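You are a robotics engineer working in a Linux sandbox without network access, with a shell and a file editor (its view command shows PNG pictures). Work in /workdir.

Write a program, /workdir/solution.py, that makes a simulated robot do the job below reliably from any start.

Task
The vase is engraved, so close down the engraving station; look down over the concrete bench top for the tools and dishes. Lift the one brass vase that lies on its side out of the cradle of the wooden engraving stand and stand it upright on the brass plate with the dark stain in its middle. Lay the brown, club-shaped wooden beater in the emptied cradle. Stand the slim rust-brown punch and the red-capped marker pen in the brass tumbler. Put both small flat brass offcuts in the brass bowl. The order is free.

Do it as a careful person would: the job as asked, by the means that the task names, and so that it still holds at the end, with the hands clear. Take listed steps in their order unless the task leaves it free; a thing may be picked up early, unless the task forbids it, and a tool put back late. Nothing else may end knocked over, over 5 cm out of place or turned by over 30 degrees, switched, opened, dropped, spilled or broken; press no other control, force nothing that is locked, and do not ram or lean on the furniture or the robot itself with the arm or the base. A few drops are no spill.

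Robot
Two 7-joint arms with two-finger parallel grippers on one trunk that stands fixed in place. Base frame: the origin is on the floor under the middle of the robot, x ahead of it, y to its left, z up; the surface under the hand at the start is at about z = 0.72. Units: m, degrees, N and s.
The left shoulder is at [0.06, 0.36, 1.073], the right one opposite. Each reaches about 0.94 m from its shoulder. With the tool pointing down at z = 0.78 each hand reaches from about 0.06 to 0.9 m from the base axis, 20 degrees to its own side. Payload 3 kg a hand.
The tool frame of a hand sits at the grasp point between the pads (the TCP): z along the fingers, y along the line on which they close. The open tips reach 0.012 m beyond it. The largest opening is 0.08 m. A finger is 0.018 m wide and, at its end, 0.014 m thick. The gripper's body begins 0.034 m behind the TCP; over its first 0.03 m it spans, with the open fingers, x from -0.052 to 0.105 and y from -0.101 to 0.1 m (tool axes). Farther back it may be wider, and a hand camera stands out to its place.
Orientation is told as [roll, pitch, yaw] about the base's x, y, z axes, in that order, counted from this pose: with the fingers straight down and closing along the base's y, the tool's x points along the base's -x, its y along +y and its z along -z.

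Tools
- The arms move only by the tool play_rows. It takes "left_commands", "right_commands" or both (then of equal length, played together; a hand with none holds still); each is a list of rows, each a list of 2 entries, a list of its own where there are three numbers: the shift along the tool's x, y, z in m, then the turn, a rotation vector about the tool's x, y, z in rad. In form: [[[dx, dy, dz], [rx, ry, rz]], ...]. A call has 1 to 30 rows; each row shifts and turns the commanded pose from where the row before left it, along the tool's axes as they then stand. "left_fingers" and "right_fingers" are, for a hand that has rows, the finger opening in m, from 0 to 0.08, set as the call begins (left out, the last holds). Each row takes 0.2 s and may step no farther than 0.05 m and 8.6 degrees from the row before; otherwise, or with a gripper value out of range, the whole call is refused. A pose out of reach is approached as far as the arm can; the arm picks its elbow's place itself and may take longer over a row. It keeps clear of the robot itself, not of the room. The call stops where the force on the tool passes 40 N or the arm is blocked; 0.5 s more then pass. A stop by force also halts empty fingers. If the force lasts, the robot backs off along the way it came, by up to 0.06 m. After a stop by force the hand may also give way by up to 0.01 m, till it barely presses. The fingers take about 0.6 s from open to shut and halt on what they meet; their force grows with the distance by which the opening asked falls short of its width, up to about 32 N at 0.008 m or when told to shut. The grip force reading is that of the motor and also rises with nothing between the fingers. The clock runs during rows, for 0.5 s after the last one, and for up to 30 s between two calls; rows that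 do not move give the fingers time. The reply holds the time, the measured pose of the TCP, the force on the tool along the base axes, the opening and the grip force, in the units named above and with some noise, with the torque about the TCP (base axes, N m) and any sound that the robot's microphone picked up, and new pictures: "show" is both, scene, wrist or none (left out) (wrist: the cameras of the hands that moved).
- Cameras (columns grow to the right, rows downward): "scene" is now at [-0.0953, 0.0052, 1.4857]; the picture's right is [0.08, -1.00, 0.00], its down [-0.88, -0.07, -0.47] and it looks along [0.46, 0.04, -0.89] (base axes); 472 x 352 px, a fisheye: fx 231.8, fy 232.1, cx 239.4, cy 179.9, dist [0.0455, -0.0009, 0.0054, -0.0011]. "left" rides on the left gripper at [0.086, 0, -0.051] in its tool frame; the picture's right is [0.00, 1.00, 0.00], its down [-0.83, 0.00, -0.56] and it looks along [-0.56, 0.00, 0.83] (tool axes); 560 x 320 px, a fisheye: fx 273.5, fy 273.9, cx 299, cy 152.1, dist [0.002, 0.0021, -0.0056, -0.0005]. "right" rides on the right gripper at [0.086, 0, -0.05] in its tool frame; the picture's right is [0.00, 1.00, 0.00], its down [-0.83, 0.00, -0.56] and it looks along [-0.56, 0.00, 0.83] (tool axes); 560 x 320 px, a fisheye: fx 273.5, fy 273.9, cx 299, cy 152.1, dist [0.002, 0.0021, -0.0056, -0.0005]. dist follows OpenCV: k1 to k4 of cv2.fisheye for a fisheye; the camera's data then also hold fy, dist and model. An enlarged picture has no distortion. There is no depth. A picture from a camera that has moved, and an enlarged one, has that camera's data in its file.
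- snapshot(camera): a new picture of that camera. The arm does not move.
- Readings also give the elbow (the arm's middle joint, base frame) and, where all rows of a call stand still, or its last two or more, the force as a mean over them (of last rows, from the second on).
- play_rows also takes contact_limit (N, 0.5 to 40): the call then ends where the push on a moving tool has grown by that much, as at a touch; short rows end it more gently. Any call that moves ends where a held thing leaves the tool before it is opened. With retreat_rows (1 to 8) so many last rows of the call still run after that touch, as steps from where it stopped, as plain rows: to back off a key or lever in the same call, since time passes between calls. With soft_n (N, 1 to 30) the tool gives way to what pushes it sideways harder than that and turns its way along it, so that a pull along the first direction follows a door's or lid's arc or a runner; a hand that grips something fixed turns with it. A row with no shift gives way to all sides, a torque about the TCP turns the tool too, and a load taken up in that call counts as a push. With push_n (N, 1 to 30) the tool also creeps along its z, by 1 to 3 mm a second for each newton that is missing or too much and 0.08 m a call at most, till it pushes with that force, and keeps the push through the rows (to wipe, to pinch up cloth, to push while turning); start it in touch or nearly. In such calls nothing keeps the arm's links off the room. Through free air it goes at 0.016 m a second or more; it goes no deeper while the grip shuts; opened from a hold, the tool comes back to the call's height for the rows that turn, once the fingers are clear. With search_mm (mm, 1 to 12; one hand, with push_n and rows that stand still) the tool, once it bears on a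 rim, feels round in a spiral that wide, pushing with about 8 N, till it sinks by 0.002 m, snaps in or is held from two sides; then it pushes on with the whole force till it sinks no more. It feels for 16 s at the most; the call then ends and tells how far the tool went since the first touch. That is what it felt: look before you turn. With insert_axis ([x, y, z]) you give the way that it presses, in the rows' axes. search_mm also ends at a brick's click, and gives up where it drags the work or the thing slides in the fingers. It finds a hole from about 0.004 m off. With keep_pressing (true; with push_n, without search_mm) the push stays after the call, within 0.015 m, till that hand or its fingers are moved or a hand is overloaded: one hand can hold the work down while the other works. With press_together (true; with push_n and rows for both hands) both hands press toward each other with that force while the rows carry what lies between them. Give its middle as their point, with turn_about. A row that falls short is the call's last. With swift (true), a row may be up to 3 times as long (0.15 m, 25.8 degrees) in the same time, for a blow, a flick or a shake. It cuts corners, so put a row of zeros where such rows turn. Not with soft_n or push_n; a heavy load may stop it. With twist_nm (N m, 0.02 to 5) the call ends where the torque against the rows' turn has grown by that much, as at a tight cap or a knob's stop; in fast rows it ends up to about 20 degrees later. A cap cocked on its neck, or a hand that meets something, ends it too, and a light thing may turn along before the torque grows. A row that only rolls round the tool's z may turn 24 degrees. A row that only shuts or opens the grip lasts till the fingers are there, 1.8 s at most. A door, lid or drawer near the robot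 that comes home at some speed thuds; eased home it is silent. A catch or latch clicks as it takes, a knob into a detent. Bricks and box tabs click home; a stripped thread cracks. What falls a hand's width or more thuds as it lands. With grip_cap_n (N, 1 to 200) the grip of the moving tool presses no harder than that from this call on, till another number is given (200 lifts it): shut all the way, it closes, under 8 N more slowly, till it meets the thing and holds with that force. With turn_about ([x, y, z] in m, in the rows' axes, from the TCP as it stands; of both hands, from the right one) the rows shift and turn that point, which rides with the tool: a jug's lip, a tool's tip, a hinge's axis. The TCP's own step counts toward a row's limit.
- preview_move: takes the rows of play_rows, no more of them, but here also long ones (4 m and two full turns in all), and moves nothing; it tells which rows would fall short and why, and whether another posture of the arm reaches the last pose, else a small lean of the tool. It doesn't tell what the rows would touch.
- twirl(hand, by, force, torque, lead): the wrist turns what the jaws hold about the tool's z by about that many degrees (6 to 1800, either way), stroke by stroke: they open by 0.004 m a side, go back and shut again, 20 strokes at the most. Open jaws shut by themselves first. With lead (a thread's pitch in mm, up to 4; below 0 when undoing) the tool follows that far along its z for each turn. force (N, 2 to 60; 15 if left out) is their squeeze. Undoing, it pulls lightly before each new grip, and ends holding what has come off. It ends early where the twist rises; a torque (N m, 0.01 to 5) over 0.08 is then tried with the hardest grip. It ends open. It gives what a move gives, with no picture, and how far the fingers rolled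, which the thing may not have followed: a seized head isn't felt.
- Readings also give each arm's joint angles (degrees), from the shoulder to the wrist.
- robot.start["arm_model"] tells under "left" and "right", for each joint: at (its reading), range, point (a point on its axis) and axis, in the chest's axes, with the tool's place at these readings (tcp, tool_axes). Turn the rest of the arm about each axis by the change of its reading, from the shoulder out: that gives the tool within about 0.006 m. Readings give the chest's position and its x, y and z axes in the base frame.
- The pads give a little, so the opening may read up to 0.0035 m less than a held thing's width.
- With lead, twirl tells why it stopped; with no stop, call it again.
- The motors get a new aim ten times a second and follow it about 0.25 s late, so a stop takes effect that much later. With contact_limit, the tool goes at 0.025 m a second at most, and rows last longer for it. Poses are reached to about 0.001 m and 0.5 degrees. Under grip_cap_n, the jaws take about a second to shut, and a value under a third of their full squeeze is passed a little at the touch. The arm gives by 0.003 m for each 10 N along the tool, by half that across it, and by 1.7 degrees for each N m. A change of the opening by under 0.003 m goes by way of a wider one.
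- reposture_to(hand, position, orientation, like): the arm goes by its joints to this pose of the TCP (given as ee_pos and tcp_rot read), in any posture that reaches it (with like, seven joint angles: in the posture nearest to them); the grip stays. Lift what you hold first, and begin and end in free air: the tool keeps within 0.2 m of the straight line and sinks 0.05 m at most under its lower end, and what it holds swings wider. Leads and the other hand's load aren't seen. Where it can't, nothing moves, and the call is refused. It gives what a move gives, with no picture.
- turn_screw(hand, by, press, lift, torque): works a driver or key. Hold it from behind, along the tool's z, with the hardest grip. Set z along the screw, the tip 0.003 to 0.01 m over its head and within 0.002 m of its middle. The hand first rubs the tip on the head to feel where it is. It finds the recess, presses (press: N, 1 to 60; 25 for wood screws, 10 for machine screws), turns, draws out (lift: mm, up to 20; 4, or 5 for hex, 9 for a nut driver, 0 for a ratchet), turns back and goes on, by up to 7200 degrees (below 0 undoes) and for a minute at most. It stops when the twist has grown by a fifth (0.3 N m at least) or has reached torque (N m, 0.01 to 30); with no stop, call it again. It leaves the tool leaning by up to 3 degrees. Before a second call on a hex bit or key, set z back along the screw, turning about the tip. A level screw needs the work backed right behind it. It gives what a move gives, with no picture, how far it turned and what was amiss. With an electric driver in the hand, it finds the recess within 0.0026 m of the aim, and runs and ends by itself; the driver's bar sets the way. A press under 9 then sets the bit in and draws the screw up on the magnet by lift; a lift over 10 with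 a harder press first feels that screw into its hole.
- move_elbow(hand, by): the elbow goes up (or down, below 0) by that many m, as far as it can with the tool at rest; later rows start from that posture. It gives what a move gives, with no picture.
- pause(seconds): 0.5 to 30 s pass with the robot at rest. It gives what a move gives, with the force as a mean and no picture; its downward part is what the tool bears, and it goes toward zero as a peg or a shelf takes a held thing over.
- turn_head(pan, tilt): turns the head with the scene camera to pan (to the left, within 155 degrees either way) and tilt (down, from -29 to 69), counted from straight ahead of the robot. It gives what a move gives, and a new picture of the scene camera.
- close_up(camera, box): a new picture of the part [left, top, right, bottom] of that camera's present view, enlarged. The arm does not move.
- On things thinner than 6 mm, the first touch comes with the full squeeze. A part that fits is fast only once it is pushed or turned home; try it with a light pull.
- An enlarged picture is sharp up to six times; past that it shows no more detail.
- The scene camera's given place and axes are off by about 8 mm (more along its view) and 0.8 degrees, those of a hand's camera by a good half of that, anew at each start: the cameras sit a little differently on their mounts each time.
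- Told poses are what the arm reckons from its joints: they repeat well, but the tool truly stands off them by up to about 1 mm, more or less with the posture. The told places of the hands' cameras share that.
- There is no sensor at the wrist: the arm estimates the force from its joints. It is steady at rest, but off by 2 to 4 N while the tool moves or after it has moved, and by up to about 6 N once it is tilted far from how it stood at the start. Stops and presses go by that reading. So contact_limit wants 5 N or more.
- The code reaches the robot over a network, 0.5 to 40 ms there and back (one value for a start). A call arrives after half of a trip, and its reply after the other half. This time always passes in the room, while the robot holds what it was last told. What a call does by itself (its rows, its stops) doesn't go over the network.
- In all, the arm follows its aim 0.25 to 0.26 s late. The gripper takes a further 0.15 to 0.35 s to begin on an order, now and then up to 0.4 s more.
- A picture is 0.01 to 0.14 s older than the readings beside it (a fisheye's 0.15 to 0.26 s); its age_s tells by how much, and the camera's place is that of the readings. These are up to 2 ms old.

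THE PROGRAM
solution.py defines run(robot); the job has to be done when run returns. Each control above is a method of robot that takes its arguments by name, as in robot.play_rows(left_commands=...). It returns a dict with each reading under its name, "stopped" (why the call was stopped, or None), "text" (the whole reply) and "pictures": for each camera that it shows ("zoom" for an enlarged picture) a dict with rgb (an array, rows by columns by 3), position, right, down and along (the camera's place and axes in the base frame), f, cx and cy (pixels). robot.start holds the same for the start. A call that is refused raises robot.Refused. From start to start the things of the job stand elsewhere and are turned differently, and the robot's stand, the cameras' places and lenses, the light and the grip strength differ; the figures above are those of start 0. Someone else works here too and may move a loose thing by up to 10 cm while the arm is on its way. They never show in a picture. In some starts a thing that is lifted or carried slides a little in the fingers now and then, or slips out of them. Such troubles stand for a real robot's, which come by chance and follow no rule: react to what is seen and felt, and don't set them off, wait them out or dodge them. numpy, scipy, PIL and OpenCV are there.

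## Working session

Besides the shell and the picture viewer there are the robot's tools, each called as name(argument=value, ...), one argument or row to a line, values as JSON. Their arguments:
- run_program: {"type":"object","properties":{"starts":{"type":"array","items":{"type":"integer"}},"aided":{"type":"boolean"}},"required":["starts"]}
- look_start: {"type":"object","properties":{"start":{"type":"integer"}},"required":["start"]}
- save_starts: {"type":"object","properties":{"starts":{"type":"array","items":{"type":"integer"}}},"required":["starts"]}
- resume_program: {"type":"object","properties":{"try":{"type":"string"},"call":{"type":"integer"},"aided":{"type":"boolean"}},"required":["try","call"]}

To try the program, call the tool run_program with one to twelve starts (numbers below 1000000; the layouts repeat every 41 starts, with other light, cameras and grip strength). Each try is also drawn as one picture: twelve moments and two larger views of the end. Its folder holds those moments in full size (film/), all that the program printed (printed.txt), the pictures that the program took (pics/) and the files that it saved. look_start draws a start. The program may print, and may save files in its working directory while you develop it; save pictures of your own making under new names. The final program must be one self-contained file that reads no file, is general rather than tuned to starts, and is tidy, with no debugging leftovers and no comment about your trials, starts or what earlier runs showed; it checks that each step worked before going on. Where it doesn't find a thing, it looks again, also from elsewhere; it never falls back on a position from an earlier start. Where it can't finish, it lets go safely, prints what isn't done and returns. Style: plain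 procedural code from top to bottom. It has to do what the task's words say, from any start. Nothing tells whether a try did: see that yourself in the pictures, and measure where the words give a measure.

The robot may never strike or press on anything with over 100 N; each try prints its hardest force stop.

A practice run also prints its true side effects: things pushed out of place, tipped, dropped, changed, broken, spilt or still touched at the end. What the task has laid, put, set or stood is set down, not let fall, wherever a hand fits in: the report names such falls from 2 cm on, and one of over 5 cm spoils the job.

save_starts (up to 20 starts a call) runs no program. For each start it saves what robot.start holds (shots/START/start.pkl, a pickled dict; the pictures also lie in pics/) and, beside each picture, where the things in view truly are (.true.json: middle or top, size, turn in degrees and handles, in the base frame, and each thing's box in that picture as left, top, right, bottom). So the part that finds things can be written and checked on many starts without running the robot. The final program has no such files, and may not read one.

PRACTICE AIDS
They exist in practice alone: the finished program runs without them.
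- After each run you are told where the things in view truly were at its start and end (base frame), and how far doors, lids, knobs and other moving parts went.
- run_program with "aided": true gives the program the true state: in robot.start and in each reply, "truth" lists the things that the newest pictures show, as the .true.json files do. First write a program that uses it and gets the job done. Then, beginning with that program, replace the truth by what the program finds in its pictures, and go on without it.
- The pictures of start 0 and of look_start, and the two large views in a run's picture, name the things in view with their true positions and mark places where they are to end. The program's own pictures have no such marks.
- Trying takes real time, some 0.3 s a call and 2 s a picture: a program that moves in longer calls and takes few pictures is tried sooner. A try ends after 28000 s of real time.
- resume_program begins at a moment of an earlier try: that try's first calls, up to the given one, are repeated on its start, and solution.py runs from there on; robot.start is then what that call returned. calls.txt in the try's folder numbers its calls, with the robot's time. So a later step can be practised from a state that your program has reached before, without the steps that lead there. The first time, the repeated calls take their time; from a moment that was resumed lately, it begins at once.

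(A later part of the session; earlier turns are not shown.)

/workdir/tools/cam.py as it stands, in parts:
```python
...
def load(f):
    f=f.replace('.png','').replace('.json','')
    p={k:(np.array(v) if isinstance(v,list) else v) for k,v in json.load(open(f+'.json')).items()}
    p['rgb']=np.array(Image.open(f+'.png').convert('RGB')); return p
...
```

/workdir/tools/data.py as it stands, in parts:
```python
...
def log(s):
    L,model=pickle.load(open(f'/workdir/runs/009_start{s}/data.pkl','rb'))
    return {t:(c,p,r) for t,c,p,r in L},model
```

```bash
cd /workdir; ls; ls src tools dev; cat src/1_head.py src/2_arm.py src/3_cam.py
```

```text
dev
pics
runs
shots
solution.py
src
start0
tools
dev:
base.py
e1.py
e2.py
e3.py
e4.py

src:
1_head.py
2_arm.py
3_cam.py
4_find.py

tools:
cal.py
cam.py
data.py
find1.py
lib.py
tab.py
up.py
"""Close down the engraving station."""
import itertools

import cv2
import numpy as np
from scipy.optimize import least_squares
from scipy.spatial.transform import Rotation

SIDE = {'left': 1, 'right': -1}
UP = np.array([0.0, 0.0, 1.0])
BENCH = 0.72

now = {}
arms = {}
mounts = {}
concrete = {}


# ---------------------------------------------------------------- kinematics

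def turned(axes, angles):
    return Rotation.from_euler(axes, angles, degrees=True).as_matrix()


def tool_axes(yaw, roll, pitch):
    """Tool axes as columns. Roll tilts the closing line; pitch turns about it and lifts the camera."""
    return turned('ZXY', np.stack(np.broadcast_arrays(yaw, roll, pitch + 180.0), -1))


def read_arms(start):
    """Keep each arm's joint axes in the base frame."""
    chest, axes = np.array(start['chest position']), np.array(start['chest axes'])
    for hand, model in start['arm_model'].items():
        axis = np.array(model['axis']) @ axes
        axis /= np.linalg.norm(axis, axis=1, keepdims=True)
        arms[hand] = dict(
            at=np.array(model['at']), range=np.array(model['range']), axis=axis,
            cross=np.array([np.cross(np.eye(3), a) for a in axis]),
            point=np.array(model['point']) @ axes + chest, tcp=np.array(model['tcp']) @ axes + chest,
            tool=Rotation.from_matrix((np.array(model['tool_axes']) @ axes).T).as_matrix())


def forward(hand, q):
    """TCP, tool axes, joint axes and joint points for rows of joint angles."""
    arm = arms[hand]
    angle = np.radians(np.atleast_2d(q) - arm['at'])[:, :, None, None]
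    turns = np.eye(3) + np.sin(angle) * arm['cross'] + (1 - np.cos(angle)) * (arm['cross'] @ arm['cross'])
    R, p, axes, points = np.tile(np.eye(3), (len(angle), 1, 1)), 0.0, [], []
    for j in range(7):
        axes.append(R @ arm['axis'][j])
        points.append(R @ arm['point'][j] + p)
        R = R @ turns[:, j]
        p = points[j] - R @ arm['point'][j]
    return R @ arm['tcp'] + p, R @ arm['tool'], np.stack(axes, 1), np.stack(points, 1)


def grid(xs, ys, zs):
    return np.array(list(itertools.product(xs, ys, zs)), float)


def box_points(low, high, step):
    """Points on the faces of a box."""
    points = grid(*[np.linspace(a, b, int(np.ceil((b - a) / step)) + 1) for a, b in zip(low, high)])
    return points[(np.isclose(points, low) | np.isclose(points, high)).any(1)]


def hand_balls(opening):
    """The gripper as balls (x, y, z, radius) in the tool frame."""
    half = opening / 2
    parts = [(box_points([-0.014, -0.095, -0.096], [0.014, 0.095, -0.042], 0.018), 0.008),
             (box_points([-0.046, -0.012, -0.078], [-0.034, 0.012, -0.052], 0.014), 0.006),
             (box_points([0.080, -0.010, -0.076], [0.103, 0.010, -0.055], 0.012), 0.006),
             (grid([0.035, 0.06], [0], [-0.08]), 0.016),
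             (grid([-0.005, 0.005], [-half - 0.007, half + 0.007], [0.005, -0.004]), 0.007),
             (grid([-0.005, 0.005], [-half - 0.016, half + 0.016], [-0.017, -0.028]), 0.009),
             (grid([0], [0], [-0.14, -0.175]), 0.047),
             (grid([-0.045, 0.045], [-0.045, 0.045], [-0.125]), 0.022)]
    return np.vstack([np.c_[points, np.full(len(points), radius)] for points, radius in parts])


def placed(balls, p, R):
    """Balls of a frame, in the base frame, for each pose of that frame."""
    centres = balls[:, :3] @ np.swapaxes(R, -1, -2) + p[..., None, :]
    return np.concatenate([centres, np.broadcast_to(balls[:, 3:], centres.shape[:-1] + (1,))], -1)


def link_balls(hand, q):
    """The arm from the shoulder to the wrist as balls, for rows of joint angles."""
    p, R, axes, points = forward(hand, q)
    shoulder, elbow, wrist = points[:, 1], points[:, 3], points[:, 5]
    balls = [(shoulder + (elbow - shoulder) * t, r) for t, r in ((0.25, 0.09), (0.5, 0.08), (0.75, 0.085), (1, 0.11))]
    balls += [(elbow + (wrist - elbow) * t, 0.075) for t in (0.25, 0.45, 0.65, 0.85)]
    balls += [(wrist + axes[:, 5] * side + (elbow - wrist) * t, 0.055) for side in (-0.07, 0.07) for t in (0, 0.25)]
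    balls += [(wrist, 0.062), (p - 0.21 * R[:, :, 2], 0.055), (p - 0.245 * R[:, :, 2], 0.055)]
    return np.stack([np.c_[centre, np.full(len(p), r)] for centre, r in balls], 1)


def column_balls(hand):
    """The fixed column under a shoulder."""
    return np.array([[*(arms[hand]['point'][0] - drop * UP), r]
                     for drop, r in ((0, 0.115), (0.1, 0.1), (0.19, 0.085), (0.28, 0.1))])


def joints(hand):
    return np.array(now[hand + '_joint angles'])


def pose(hand):
    return np.array(now[hand + '_ee_pos']), turned('xyz', now[hand + '_tcp_rot']) @ tool_axes(0, 0, 0)


def body_balls(hand):
    """One whole arm with its gripper, as it stands."""
    return np.vstack([column_balls(hand), link_balls(hand, joints(hand))[0],
                      placed(hand_balls(now[hand + '_width']), *pose(hand))])


# ------------------------------------------------------------------- cameras

def camera_frame(view, fix=None):
    """Place and axes (rows: right, down, along) of a view, with its mount's error taken out."""
    fix = mounts.get(view['camera'], np.zeros(6)) if fix is None else fix
    axes = np.array([view['right'], view['down'], view['along']])
    return view['position'] + fix[:3] @ axes, Rotation.from_rotvec(fix[3:]).as_matrix() @ axes


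def project(view, points):
    """Pixels of base-frame points; what is behind the camera lands far outside the picture."""
    eye, axes = camera_frame(view)
    x, y, z = np.moveaxis((points - eye) @ axes.T, -1, 0)
    if 'dist' in view:
        r = np.maximum(np.hypot(x, y), 1e-9)
        angle = np.minimum(np.arctan2(r, z), 1.5)
        scale = angle * np.polyval([*view['dist'][::-1], 1], angle ** 2) / r
    else:
        scale = 1 / np.maximum(z, 0.01)
    return np.stack([view['cx'] + view['f'] * x * scale, view['cy'] + view.get('fy', view['f']) * y * scale], -1)


def make_view(picture, camera):
    """A picture with its log colours and a mask of the pixels that the robot does not cover."""
    view = dict(picture, camera=camera)
    view['log'] = np.log(picture['rgb'].astype(np.float32) + 10)
    view['free'] = np.ones(picture['rgb'].shape[:2], np.uint8)
    eye, axes = camera_frame(view)
    balls = np.vstack([body_balls(hand) for hand in SIDE])
    balls = balls[(balls[:, :3] - eye) @ axes[2] > balls[:, 3] + 0.03]
    sight = balls[:, :3] - eye
    across = np.cross(sight, axes[1])
    around = np.linspace(0, 2 * np.pi, 12, endpoint=False)[:, None, None]
    rims = balls[:, :3] + (balls[:, 3:] + 0.003) * (
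        np.cos(around) * unit(across) + np.sin(around) * unit(np.cross(sight, across)))
    for rim in np.swapaxes(project(view, rims), 0, 1):
        cv2.fillConvexPoly(view['free'], np.clip(rim, -9999, 9999).astype(np.int32), 0)
    return view


def unit(v):
    return v / np.linalg.norm(v, axis=-1, keepdims=True)


def plane_points(origin, axes, half, step):
    """A grid of points on the plane of the first two axes; columns follow the first, rows the second."""
    u, v = (np.arange(-round(h / step), round(h / step) + 1) * step for h in half)
    return origin + u[None, :, None] * axes[:, 0] + v[:, None, None] * axes[:, 1]


def rectify(view, points):
    """The view's log colours at a grid of points, and where it sees them."""
    pixels = project(view, points).astype(np.float32)
    seen = cv2.remap(view['free'], pixels, None, cv2.INTER_NEAREST)
    return cv2.remap(view['log'], pixels, None, cv2.INTER_LINEAR, borderMode=cv2.BORDER_REPLICATE), seen > 0


def blur(image, sigma):
    return cv2.GaussianBlur(image, (0, 0), sigma)


def shared_spots(views, points):
    """Pairs of bench points at which two views show the same spot of texture."""
    size, slack = 16, 22
    layers = []
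    for view in views:
        colours, seen = rectify(view, points)
        grey = colours.mean(2)
        whole = cv2.erode(seen.astype(np.uint8), np.ones((2 * size + 9,) * 2), borderValue=0)
        layers.append((np.clip(blur(grey, 1) - blur(grey, 5), -0.04, 0.04), whole))
    edge = size + slack
    cells = list(itertools.product(*(range(edge, n - edge, 20) for n in points.shape[:2])))
    across, down = points[0, 1] - points[0, 0], points[1, 0] - points[0, 0]
    pairs = []
    for i, j in itertools.combinations(range(len(views)), 2):
        spots = []
        for r, c in cells:
            if not (layers[i][1][r, c] and layers[j][1][r, c]):
                continue
            fit = cv2.matchTemplate(layers[j][0][r - edge:r + edge + 1, c - edge:c + edge + 1],
                                    layers[i][0][r - size:r + size + 1, c - size:c + size + 1], cv2.TM_CCOEFF_NORMED)
            row, column = np.unravel_index(fit.argmax(), fit.shape)
            rivals = cv2.circle(fit.copy(), (int(column), int(row)), 5, -1, -1)
            if fit.max() > max(0.45, rivals.max() + 0.12) and 0 < min(row, column) and max(row, column) < 2 * slack:
                du = column + crest(*fit[row, column - 1:column + 2]) - slack
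                dv = row + crest(*fit[row - 1:row + 2, column]) - slack
                spots.append((points[r, c], points[r, c] + du * across + dv * down))
        if spots:
            pairs.append((views[i], views[j], np.array(spots)))
    return pairs


def crest(before, top, after):
    """Where the parabola through three samples peaks, from the middle one."""
    return 0.5 * (before - after) / min(before - 2 * top + after, -1e-9)


def calibrate(views):
    """Find the cameras' mount errors by making all views agree on the bench's texture."""
    cameras = sorted({view['camera'] for view in views})
    pairs = shared_spots(views, plane_points(np.array([0.48, 0, BENCH]), np.eye(3), (0.32, 0.75), 0.0015))
    spread = np.tile([0.005] * 3 + [0.008] * 3, len(cameras))

    def on_bench(view, spots, fixes):
        eye, axes = camera_frame(view)
        rays = (spots - eye) @ axes.T
        eye, axes = camera_frame(view, fixes[cameras.index(view['camera'])])
        rays = rays @ axes
        return (eye + rays * (BENCH - eye[2]) / rays[:, 2:])[:, :2]

    def misfit(x):
        fixes = (x * spread).reshape(-1, 6)
        gaps = [(on_bench(a, s[:, 0], fixes) - on_bench(b, s[:, 1], fixes)).ravel() for a, b, s in pairs]
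        return np.concatenate(gaps + [x * 0.0006]) / 0.0006

    x = least_squares(misfit, np.zeros(len(spread)), loss='soft_l1').x
    x = least_squares(misfit, x, loss='cauchy').x
    agreeing = (np.abs(misfit(x)[:-len(x)]) < 2).sum() // 2
    mounts.update(zip(cameras, (x * spread).reshape(-1, 6)))
    return agreeing, pairs
```

```bash
cd /workdir; cat src/4_find.py; cat tools/lib.py tools/data.py tools/cal.py tools/find1.py; cat dev/base.py
```

```text
# ------------------------------------------------------ the things' shapes

def spindle(*sections):
    """Convex pieces of a round thing along its x axis, from (x, radius, colour up to the next section) in mm."""
    around = np.linspace(0, 2 * np.pi, 16, endpoint=False)
    rings = [np.c_[np.full(16, x), r * np.cos(around), r * np.sin(around)] / 1000 for x, r, _ in sections]
    return [(np.vstack(rings[i:i + 2]), sections[i][2]) for i in range(len(rings) - 1)]


def dish(*sections):
    """A brass dish from (depth under the rim, radius) in mm."""
    around = np.linspace(0, 2 * np.pi, 48, endpoint=False)
    return [(np.vstack([np.c_[r * np.cos(around), r * np.sin(around), np.full(48, -depth)]
                        for depth, r in sections]) / 1000, 'brass')]


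def strip(length):
    return [(grid([-length / 2, length / 2], [-0.008, 0.008], [-0.006, 0.002]), 'brass')]


# Each thing: its pieces, the height of its origin over the bench, and after how many degrees it looks the same.
SHAPES = {
    'plate': (dish((0, 99), (3, 99), (20, 76)), 0.020, 0),
    'bowl': (dish((0, 57), (15, 54), (30, 47), (42, 37), (50, 26)), 0.050, 0),
    'tumbler': (dish((0, 37), (95, 28)), 0.095, 0),
    'pen': (spindle((-67.5, 8.3, 'red'), (-59, 8.3, 'white'), (21, 9, 'red'), (63, 9, 'red'), (67.5, 6, '')),
            0.009, 360),
    'beater': (spindle((-125, 18, 'wood'), (0, 18, 'wood'), (40, 15.5, 'wood'), (118, 14.5, 'wood'), (125, 8, '')),
               0.016, 360),
    'punch': (spindle((-57.5, 5, 'dark'), (25, 5, 'dark'), (49, 2.7, ''), (57.5, 1.5, '')), 0.005, 360),
    'long offcut': (strip(0.055), 0.006, 180),
    'short offcut': (strip(0.045), 0.006, 180),
    'vase': (spindle(*[(x, r, 'brass') for x, r in (
        (-151, 34), (-135, 20), (-115, 15), (-88, 13), (-68, 17), (-48, 14.5), (-30, 16.5), (0, 22.5), (40, 37),
        (65, 41), (88, 37), (118, 25), (140, 33), (151, 37))]), 0.039, 360),
}


# ------------------------------------------------------------ finding things

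def ramp(x, low, high):
    return np.clip((x - low) / (high - low), 0, 1)


def colour_map(colour, colours, camera, step):
    """How well each cell fits a colour, judged against the concrete as this camera shows it."""
    relative = colours - concrete[camera]
    light, red, yellow = relative.mean(2), relative[..., 0] - relative[..., 1], relative[..., 1] - relative[..., 2]
    if colour == 'brass':
        glint = ramp(colours[..., 1], np.log(235), np.log(260))
        return np.maximum(ramp(yellow - np.maximum(red - 0.1, 0), 0.08, 0.24), 0.8 * glint)
    if colour == 'red':
        return ramp(red, 0.4, 0.8)
    if colour == 'wood':
        return ramp(red, 0.04, 0.15) * ramp(yellow - red, 0.2, 0.05) * ramp(red, 0.8, 0.55)
    disc = cv2.getStructuringElement(cv2.MORPH_ELLIPSE, (int(0.014 / step) * 2 + 1,) * 2)
    if colour == 'white':
        return ramp(cv2.morphologyEx(relative[..., 2].copy(), cv2.MORPH_TOPHAT, disc), 0.15, 0.45)
    return ramp(cv2.morphologyEx(light, cv2.MORPH_BLACKHAT, disc), 0.3, 0.7) * ramp(yellow, 0.4, 0.2)


def edge_field(image):
    """Edges as complex numbers: the squared gradient, so that their sign does not matter."""
    gradient = cv2.Sobel(image, cv2.CV_32F, 1, 0, scale=1 / 8) + 1j * cv2.Sobel(image, cv2.CV_32F, 0, 1, scale=1 / 8)
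    return (np.atleast_3d(gradient) ** 2).sum(2)


def outline(name, origin, axes, angle, eye, step):
    """Masks of a thing, by colour, as an eye sees it against its own plane; with no eye, from straight above."""
    pieces = [(points @ turned('z', angle).T, colour) for points, colour in SHAPES[name][0]]
    if eye is not None:
        eye = (eye - origin) @ axes
        pieces = [(eye + (points - eye) * eye[2] / (eye[2] - points[:, 2:]), colour) for points, colour in pieces]
    half = np.ceil((np.abs(np.vstack([points for points, _ in pieces])[:, :2]).max(0) + 0.012) / step).astype(int)
    masks = {}
    for points, colour in pieces:
        mask = masks.setdefault(colour, np.zeros((2 * half[::-1] + 1) * 4, np.uint8))
        corners = np.round(((points[:, :2] / step + half) * 4 + 1.5) * 16).astype(np.int32)
        cv2.fillConvexPoly(mask, cv2.convexHull(corners), 255, shift=4)
    return {colour: cv2.resize(mask, 2 * half + 1, interpolation=cv2.INTER_AREA).astype(np.float32) / 255
            for colour, mask in masks.items()}


def correlate(image, kernel):
    return cv2.filter2D(np.float32(image), -1, np.float32(kernel), borderType=cv2.BORDER_CONSTANT)


def match(name, views, origin, axes, half, step, angles, exact):
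    """How well the thing's outline and colours fit the views, for each angle and place on a plane."""
    extent = max(np.abs(points[:, :2]).max() for points, _ in SHAPES[name][0])
    border = round((extent + 0.035) / step)
    points = plane_points(origin, axes, [h + border * step for h in half], step)
    inner = np.s_[border:-border, border:-border]
    total = np.zeros((len(angles),) + points[inner].shape[:2], np.float32)
    shown = np.zeros_like(total)
    for view in views:
        colours, seen = rectify(view, points)
        eye = camera_frame(view)[0]
        if seen[inner].mean() < 0.02 and seen.mean() < 0.1:
            continue
        sharpness = max(0.8, 0.7 * np.linalg.norm(eye - origin) / view['f'] / step)
        smooth = blur(colours, sharpness)
        edges = edge_field(smooth + 1.5 * (smooth - smooth.mean(2, keepdims=True)))
        edges = seen * edges / (np.abs(edges) + (0.07 / sharpness) ** 2)
        maps = {}
        for k, angle in enumerate(angles):
            masks = outline(name, origin, axes, angle, eye if exact else None, step)
            whole = np.minimum(sum(masks.values()), 1)
            rim = edge_field(blur(whole, 0.6))
            rim /= np.sqrt(np.abs(rim)) + 1e-6
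            rim /= np.abs(rim).sum()
            around = ramp(blur(whole, 0.004 / step), 0.02, 0.1) * (cv2.dilate(whole, None) < 0.1)
            fit = correlate(edges.real, rim.real) + correlate(edges.imag, rim.imag)
            masks.pop('', None)
            for colour, mask in masks.items():
                if colour not in maps:
                    maps[colour] = seen * colour_map(colour, colours, view['camera'], step)
                fit += correlate(maps[colour], mask / mask.sum() - around / around.sum()) / len(masks)
            total[k] += fit[inner] / 2
            shown[k] += correlate(seen, np.abs(rim))[inner]
    return total / np.maximum(shown + 0.05, 0.6), points[inner]


def refine(name, views, origin, axes, angle):
    """The best fit close to a rough one, as (score, place, angle)."""
    angles = angle + np.arange(-6.0, 7, 2) if SHAPES[name][2] else np.zeros(1)
    step = 0.0015 if name in ('vase', 'beater', 'plate') else 0.001
    scores, points = match(name, views, origin, axes, (0.012, 0.012), step, angles, True)
    best = np.unravel_index(scores.argmax(), scores.shape)
    shift = np.zeros(3)
    for i, size in enumerate(scores.shape):
        if 0 < best[i] < size - 1:
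            shift[i] = crest(*scores[best[:i] + (slice(best[i] - 1, best[i] + 2),) + best[i + 1:]])
    place = points[best[1:]] + step * (shift[2] * axes[:, 0] + shift[1] * axes[:, 1])
    return float(scores[best]), place, angles[best[0]] + 2 * shift[0]


def search(name, views, origin, half, axes=np.eye(3), angles=None, taken=None, tries=3):
    """The best fit of a thing in a part of a plane; taken tells which places need no look."""
    if angles is None:
        angles = np.arange(0, SHAPES[name][2], 6 if name in ('vase', 'beater') else 10) if SHAPES[name][2] else [0]
    step = 0.004 if name in ('vase', 'beater', 'plate') else 0.0025
    scores, points = match(name, views, origin, axes, half, step, angles, max(half) < 0.2)
    if taken is not None:
        scores[:, taken(points)] = -1
    fits = []
    for _ in range(tries):
        k, row, column = np.unravel_index(scores.argmax(), scores.shape)
        if fits and scores.max() < 0.7 * first:
            break
        first = first if fits else scores.max()
        fits.append(refine(name, views, points[row, column], axes, angles[k]))
        alike = np.abs((np.asarray(angles) - angles[k] + 180) % 360 - 180) < 90
        scores[alike[:, None, None] & (np.linalg.norm(points - points[row, column], axis=2) < 0.03)] = -1
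    return max(fits, key=lambda fit: fit[0])


def learn_concrete(views):
    """Note the bench's colour in each camera."""
    points = plane_points(np.array([0.45, 0, BENCH]), np.eye(3), (0.15, 0.4), 0.005)
    for camera in {view['camera'] for view in views}:
        shown = [rectify(view, points) for view in views if view['camera'] == camera]
        concrete[camera] = np.median(np.vstack([colours[seen] for colours, seen in shown]), 0)
import glob, sys
sys.path.insert(0,'/workdir/tools')
for _f in sorted(glob.glob('/workdir/src/*.py')): exec(compile(open(_f).read(),_f,'exec'))
import data, pickle, time, json
from PIL import Image
np.set_printoptions(precision=3,suppress=True,linewidth=200)
import pickle, json, glob, numpy as np
STARTS=[12,7,20,24,27,13,15,40,8,34]
def truth(s):
    th={}
    for c in ['scene','left','right']:
        for t in json.load(open(f'/workdir/shots/{s%41}/pics/000_{c}.true.json'))['things']:
            k={'unfinished brass vase':'vase','tarnished brass plate':'plate','wooden beater':'beater','marker pen':'pen','brass tumbler':'tumbler','engraving punch':'punch','brass bowl':'bowl','stand cradle':'cradle'}.get(t['name'])
            if t['name']=='brass offcut': k='long offcut' if t['size'][0]>0.05 else 'short offcut'
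            if k: th[k]=(np.array(t.get('centre',t.get('top'))),t['yaw']+(90 if k in('vase','cradle') else 0))
    return th
def log(s):
    L,model=pickle.load(open(f'/workdir/runs/009_start{s}/data.pkl','rb'))
    return {t:(c,p,r) for t,c,p,r in L},model
exec(open('/workdir/tools/lib.py').read())
def views_of(s):
    L,model=data.log(s)
    st=pickle.load(open(f'/workdir/shots/{s}/start.pkl','rb')); read_arms(st); mounts.clear(); V={}
    for tag,(c,p,r) in L.items():
        now.update(r); V[tag]=make_view(p,'left' if 'left' in tag else 'right' if 'right' in tag else 'scene')
    return V
if __name__=='__main__':
  for s in data.STARTS:
    V=views_of(s); t=time.time()
    n,pairs=calibrate([V[k] for k in ['Azleft','Azright','Bzleft','Bzright','Hz']])
    print(s,n,[len(p[2]) for p in pairs],round(time.time()-t,1),*[np.round(v*1000).astype(int) for v in mounts.values()])
  ims=[]
  for k in ['Aleft','Bright','H']:
    im=V[k]['rgb'].copy(); im[V[k]['free']==0,2]=255; ims.append(im[:320])
  Image.fromarray(np.hstack(ims)).save('/tmp/a.png')
exec(open('/workdir/tools/cal.py').read().split("if __name__")[0])
names=sys.argv[1].split(',') if len(sys.argv)>1 else ['plate','bowl','tumbler','pen','beater','punch','long offcut','short offcut']
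for s in data.STARTS:
    V=views_of(s); T=data.truth(s); Z=[V[k] for k in ['Azleft','Azright','Bzleft','Bzright','Hz']]
    calibrate(Z); learn_concrete(Z); out=[]; t=time.time()
    for n in names:
        sc,p,a=search(n,[V[k] for k in ['Azleft','Azright','Hz']],np.array([0.45,0,BENCH+SHAPES[n][1]]),(0.3,0.72))
        per=SHAPES[n][2]; da=(a-T[n][1]+per/2)%per-per/2 if per else 0
        e=(p-T[n][0])[:2]*1000
        out.append('%s %.2f %4.1f %4.1f %2.0f'%(n[:4],sc,*e,da))
    print(s,' | '.join(out),round(time.time()-t),flush=True)
import numpy as np, cv2, pickle
from scipy.spatial.transform import Rotation as Rot
DOWN = np.diag([-1.0, 1.0, -1.0])
def rot(roll=0, pitch=0, yaw=0):
    return Rot.from_euler('xyz', [roll, pitch, yaw], degrees=True).as_matrix() @ DOWN
def rpy(R):
    return Rot.from_matrix(R @ DOWN).as_euler('xyz', degrees=True)
S = {}
def keep(r):
    S.update({k: v for k, v in r.items() if k != 'pictures'})
    return r
def pose(h):
    return np.array(S[h + '_ee_pos']), rot(*S[h + '_tcp_rot'])
def rows_to(p0, R0, p1, R1, step=0.04, turn=7.0):
    rv = Rot.from_matrix(R0.T @ R1).as_rotvec()
    n = max(1, int(np.ceil(max(np.linalg.norm(p1 - p0) / step, np.degrees(np.linalg.norm(rv)) / turn))))
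    rows, R = [], R0
    for i in range(n):
        rows.append([(R.T @ (p1 - p0) / n).tolist(), (rv / n).tolist()])
        R = R @ Rot.from_rotvec(rv / n).as_matrix()
    return rows
def go(robot, h, p, R=None, step=0.04, turn=7.0, fingers=None, show=None, **kw):
    p0, R0 = pose(h)
    R = R0 if R is None else R
    rows = rows_to(p0, R0, np.array(p, float), R, step, turn)
    while rows:
        a = {h + '_commands': rows[:30]}
        rows = rows[30:]
        if fingers is not None: a[h + '_fingers'] = fingers
        if show and not rows: a['show'] = show
        r = keep(robot.play_rows(**a, **kw))
        if r['stopped']: break
    q, Q = pose(h)
    print(h, 'go', np.round(p, 3), 'err', np.round(q - p, 4), round(np.degrees(Rot.from_matrix(Q.T @ R).magnitude()), 2), 'F', S[h + '_force'], 'T', S[h+'_wrist_torque'], 'w', S[h + '_width'], S[h+'_grip_force'], 'J', S[h + '_joint angles'], r['stopped'], 't', S['t'])
    return r
def grip(robot, h, w, n=4, **kw):
    r = keep(robot.play_rows(**{h + '_commands': [[[0, 0, 0], [0, 0, 0]]] * n, h + '_fingers': w}, **kw))
    print(h, 'grip', w, S[h + '_width'], S[h + '_grip_force'], 'F', S[h + '_force'], r['stopped'])
    return r
def truth(r, name):
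    return [t for t in r['truth'] if t['name'] == name]
def look_R(d, yaw=0):
    """tool pose whose camera looks along the base direction d"""
    d = np.array(d, float) / np.linalg.norm(d)
    right = np.array([-np.sin(np.radians(yaw)), np.cos(np.radians(yaw)), 0.0])
    right -= d * (right @ d); right /= np.linalg.norm(right)
    down = np.cross(d, right)
    C = np.array([[0, 1, 0], [-0.8266, 0, -0.5627], [-0.5627, 0, 0.8266]]).T
    return np.array([right, down, d]).T @ C.T
CAM = np.array([0.086, 0, -0.0505])
def cam_go(robot, h, eye, target, yaw=0):
    R = look_R(np.array(target) - np.array(eye), yaw)
    go(robot, h, np.array(eye) - R @ CAM, R)
    keep(robot.pause(seconds=0.5))
    return robot.snapshot(camera=h)
```

View /workdir/start0/pics/000_scene.png

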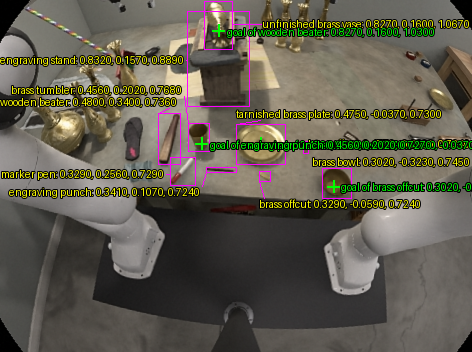

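```bash
cd /workdir; ls runs; ls runs/009_start12 runs/008*; cat dev/e4.py; python3 - <<'E'
import json
for t in json.load(open('shots/0/pics/000_scene.true.json'))['things']:
    print({k:v for k,v in t.items() if k!='box'})
E
```

```text
002_start1
005_start0
006_start0
007_start0
008_start0
009_start12
009_start13
009_start15
009_start20
009_start24
009_start27
009_start34
009_start40
009_start7
009_start8
runs/008_start0:
calls.txt
film
film.png
pics
printed.txt
solution.py

runs/009_start12:
calls.txt
data.pkl
film
film.png
pics
printed.txt
solution.py
def both(robot, L, Rr, show=None):
    rows = {}
    for h, (p, R) in (('left', L), ('right', Rr)):
        p0, R0 = pose(h); rv = Rot.from_matrix(R0.T @ R).as_rotvec(); n = 16; out = []
        for i in range(n):
            out.append([(R0.T @ (np.array(p) - pose(h)[0]) / n).tolist(), (rv / n).tolist()]); R0 = R0 @ Rot.from_rotvec(rv / n).as_matrix()
        rows[h + '_commands'] = out + [[[0,0,0],[0,0,0]]] * 2
    r = keep(robot.play_rows(**rows, **({'show': show} if show else {})))
    return r
def run(robot):
    keep(robot.start); log = []
    def rec(tag, r):
        for c, p in r['pictures'].items(): log.append((tag, c, p, dict(S)))
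    both(robot, ([0.45, 0.30, 1.22], rot(0, 34, 0)), ([0.45, -0.30, 1.22], rot(0, 34, 0)))
    for h in ('left', 'right'):
        rec('A' + h, robot.snapshot(camera=h)); rec('Az' + h, robot.close_up(camera=h, box=[149, 2, 449, 302]))
    both(robot, ([0.33, 0.62, 1.25], rot(0, -3, -72)), ([0.33, -0.62, 1.25], rot(0, -3, 72)))
    for h in ('left', 'right'):
        rec('B' + h, robot.snapshot(camera=h)); rec('Bz' + h, robot.close_up(camera=h, box=[189, 22, 409, 242]))
    rec('H', keep(robot.turn_head(pan=0, tilt=48)))
    rec('Hz', robot.close_up(camera='scene', box=[139, 70, 339, 270]))
    rec('Hv', robot.close_up(camera='scene', box=[129, 40, 259, 170]))
    pickle.dump((log, robot.start['arm_model']), open('data.pkl', 'wb'))
{'name': 'unfinished brass vase', 'centre': [0.827, 0.16, 1.067], 'size': [0.082, 0.082, 0.302], 'yaw': -77.0, 'tilt': 91, 'foot_top_z': [1.012, 1.121]}
{'name': 'tarnished brass plate', 'centre': [0.475, -0.037, 0.73], 'size': [0.2, 0.195, 0.02], 'yaw': 80.0, 'tilt': 0, 'foot_top_z': [0.72, 0.74]}
{'name': 'wooden beater', 'centre': [0.48, 0.34, 0.736], 'size': [0.25, 0.037, 0.032], 'yaw': 0.0, 'tilt': 0, 'foot_top_z': [0.72, 0.752]}
{'name': 'stand cradle', 'top': [0.827, 0.16, 1.03], 'size': [0.07, 0.3], 'yaw': -77.0}
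{'name': 'marker pen', 'centre': [0.329, 0.256, 0.729], 'size': [0.135, 0.02, 0.018], 'yaw': 152.0, 'tilt': 0, 'foot_top_z': [0.72, 0.738]}
{'name': 'brass tumbler', 'centre': [0.456, 0.202, 0.768], 'size': [0.074, 0.074, 0.095], 'yaw': 91.0, 'tilt': 0, 'foot_top_z': [0.72, 0.815]}
{'name': 'engraving stand', 'centre': [0.832, 0.157, 0.889], 'size': [0.253, 0.459, 0.335], 'yaw': -90.0, 'tilt': 1, 'foot_top_z': [0.719, 1.059]}
{'name': 'engraving punch', 'centre': [0.341, 0.107, 0.724], 'size': [0.01, 0.01, 0.115], 'yaw': -91.0, 'tilt': 89, 'foot_top_z': [0.719, 0.73]}
{'name': 'brass offcut', 'centre': [0.329, -0.059, 0.724], 'size': [0.045, 0.016, 0.008], 'yaw': 61.0, 'tilt': 0, 'foot_top_z': [0.72, 0.728]}
{'name': 'brass bowl', 'centre': [0.302, -0.323, 0.745], 'size': [0.114, 0.114, 0.05], 'yaw': -10.0, 'tilt': 0, 'foot_top_z': [0.72, 0.77]}
{'name': 'brass offcut', 'centre': [0.477, -0.228, 0.724], 'size': [0.055, 0.016, 0.008], 'yaw': 175.0, 'tilt': 0, 'foot_top_z': [0.72, 0.728]}
{'name': 'rail nut', 'centre': [0.784, 0.08, 1.019], 'handles': [[0.784, 0.079, 1.019]], 'moves': 'turns', 'axis': [0.18, -0.98, 0.0], 'pivot': [0.784, 0.082, 1.019], 'now': 0.0, 'shut_open': [0.0, 1440.0]}
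```

```bash
cd /workdir; python3 - <<'E'
exec(open('/workdir/tools/lib.py').read())
L,m=data.log(12)
for k,(c,p,r) in L.items(): print(k,p['rgb'].shape,round(p['f']))
ims=[cv2.resize(L[k][1]['rgb'],(560,560),interpolation=cv2.INTER_AREA) for k in ['Azleft','Azright','Hz','Bzleft','Bzright','Hv']]
Image.fromarray(np.vstack([np.hstack(ims[:3]),np.hstack(ims[3:])])).save('/tmp/a.png')
print(m['left']['range'],m['right']['range'])
E
```

```text
Aleft (320, 560, 3) 274
Azleft (560, 560, 3) 404
Aright (320, 560, 3) 274
Azright (560, 560, 3) 404
Bleft (320, 560, 3) 274
Bzleft (560, 560, 3) 605
Bright (320, 560, 3) 274
Bzright (560, 560, 3) 605
H (352, 472, 3) 232
Hz (472, 472, 3) 482
Hv (472, 472, 3) 688
[[-164.0, 164.0], [-99.0, 99.0], [-164.0, 164.0], [6.0, 174.0], [-164.0, 164.0], [-33.0, 179.0], [-209.0, 119.0]] [[-164.0, 164.0], [-99.0, 99.0], [-164.0, 164.0], [6.0, 174.0], [-164.0, 164.0], [-33.0, 179.0], [-209.0, 119.0]]
```

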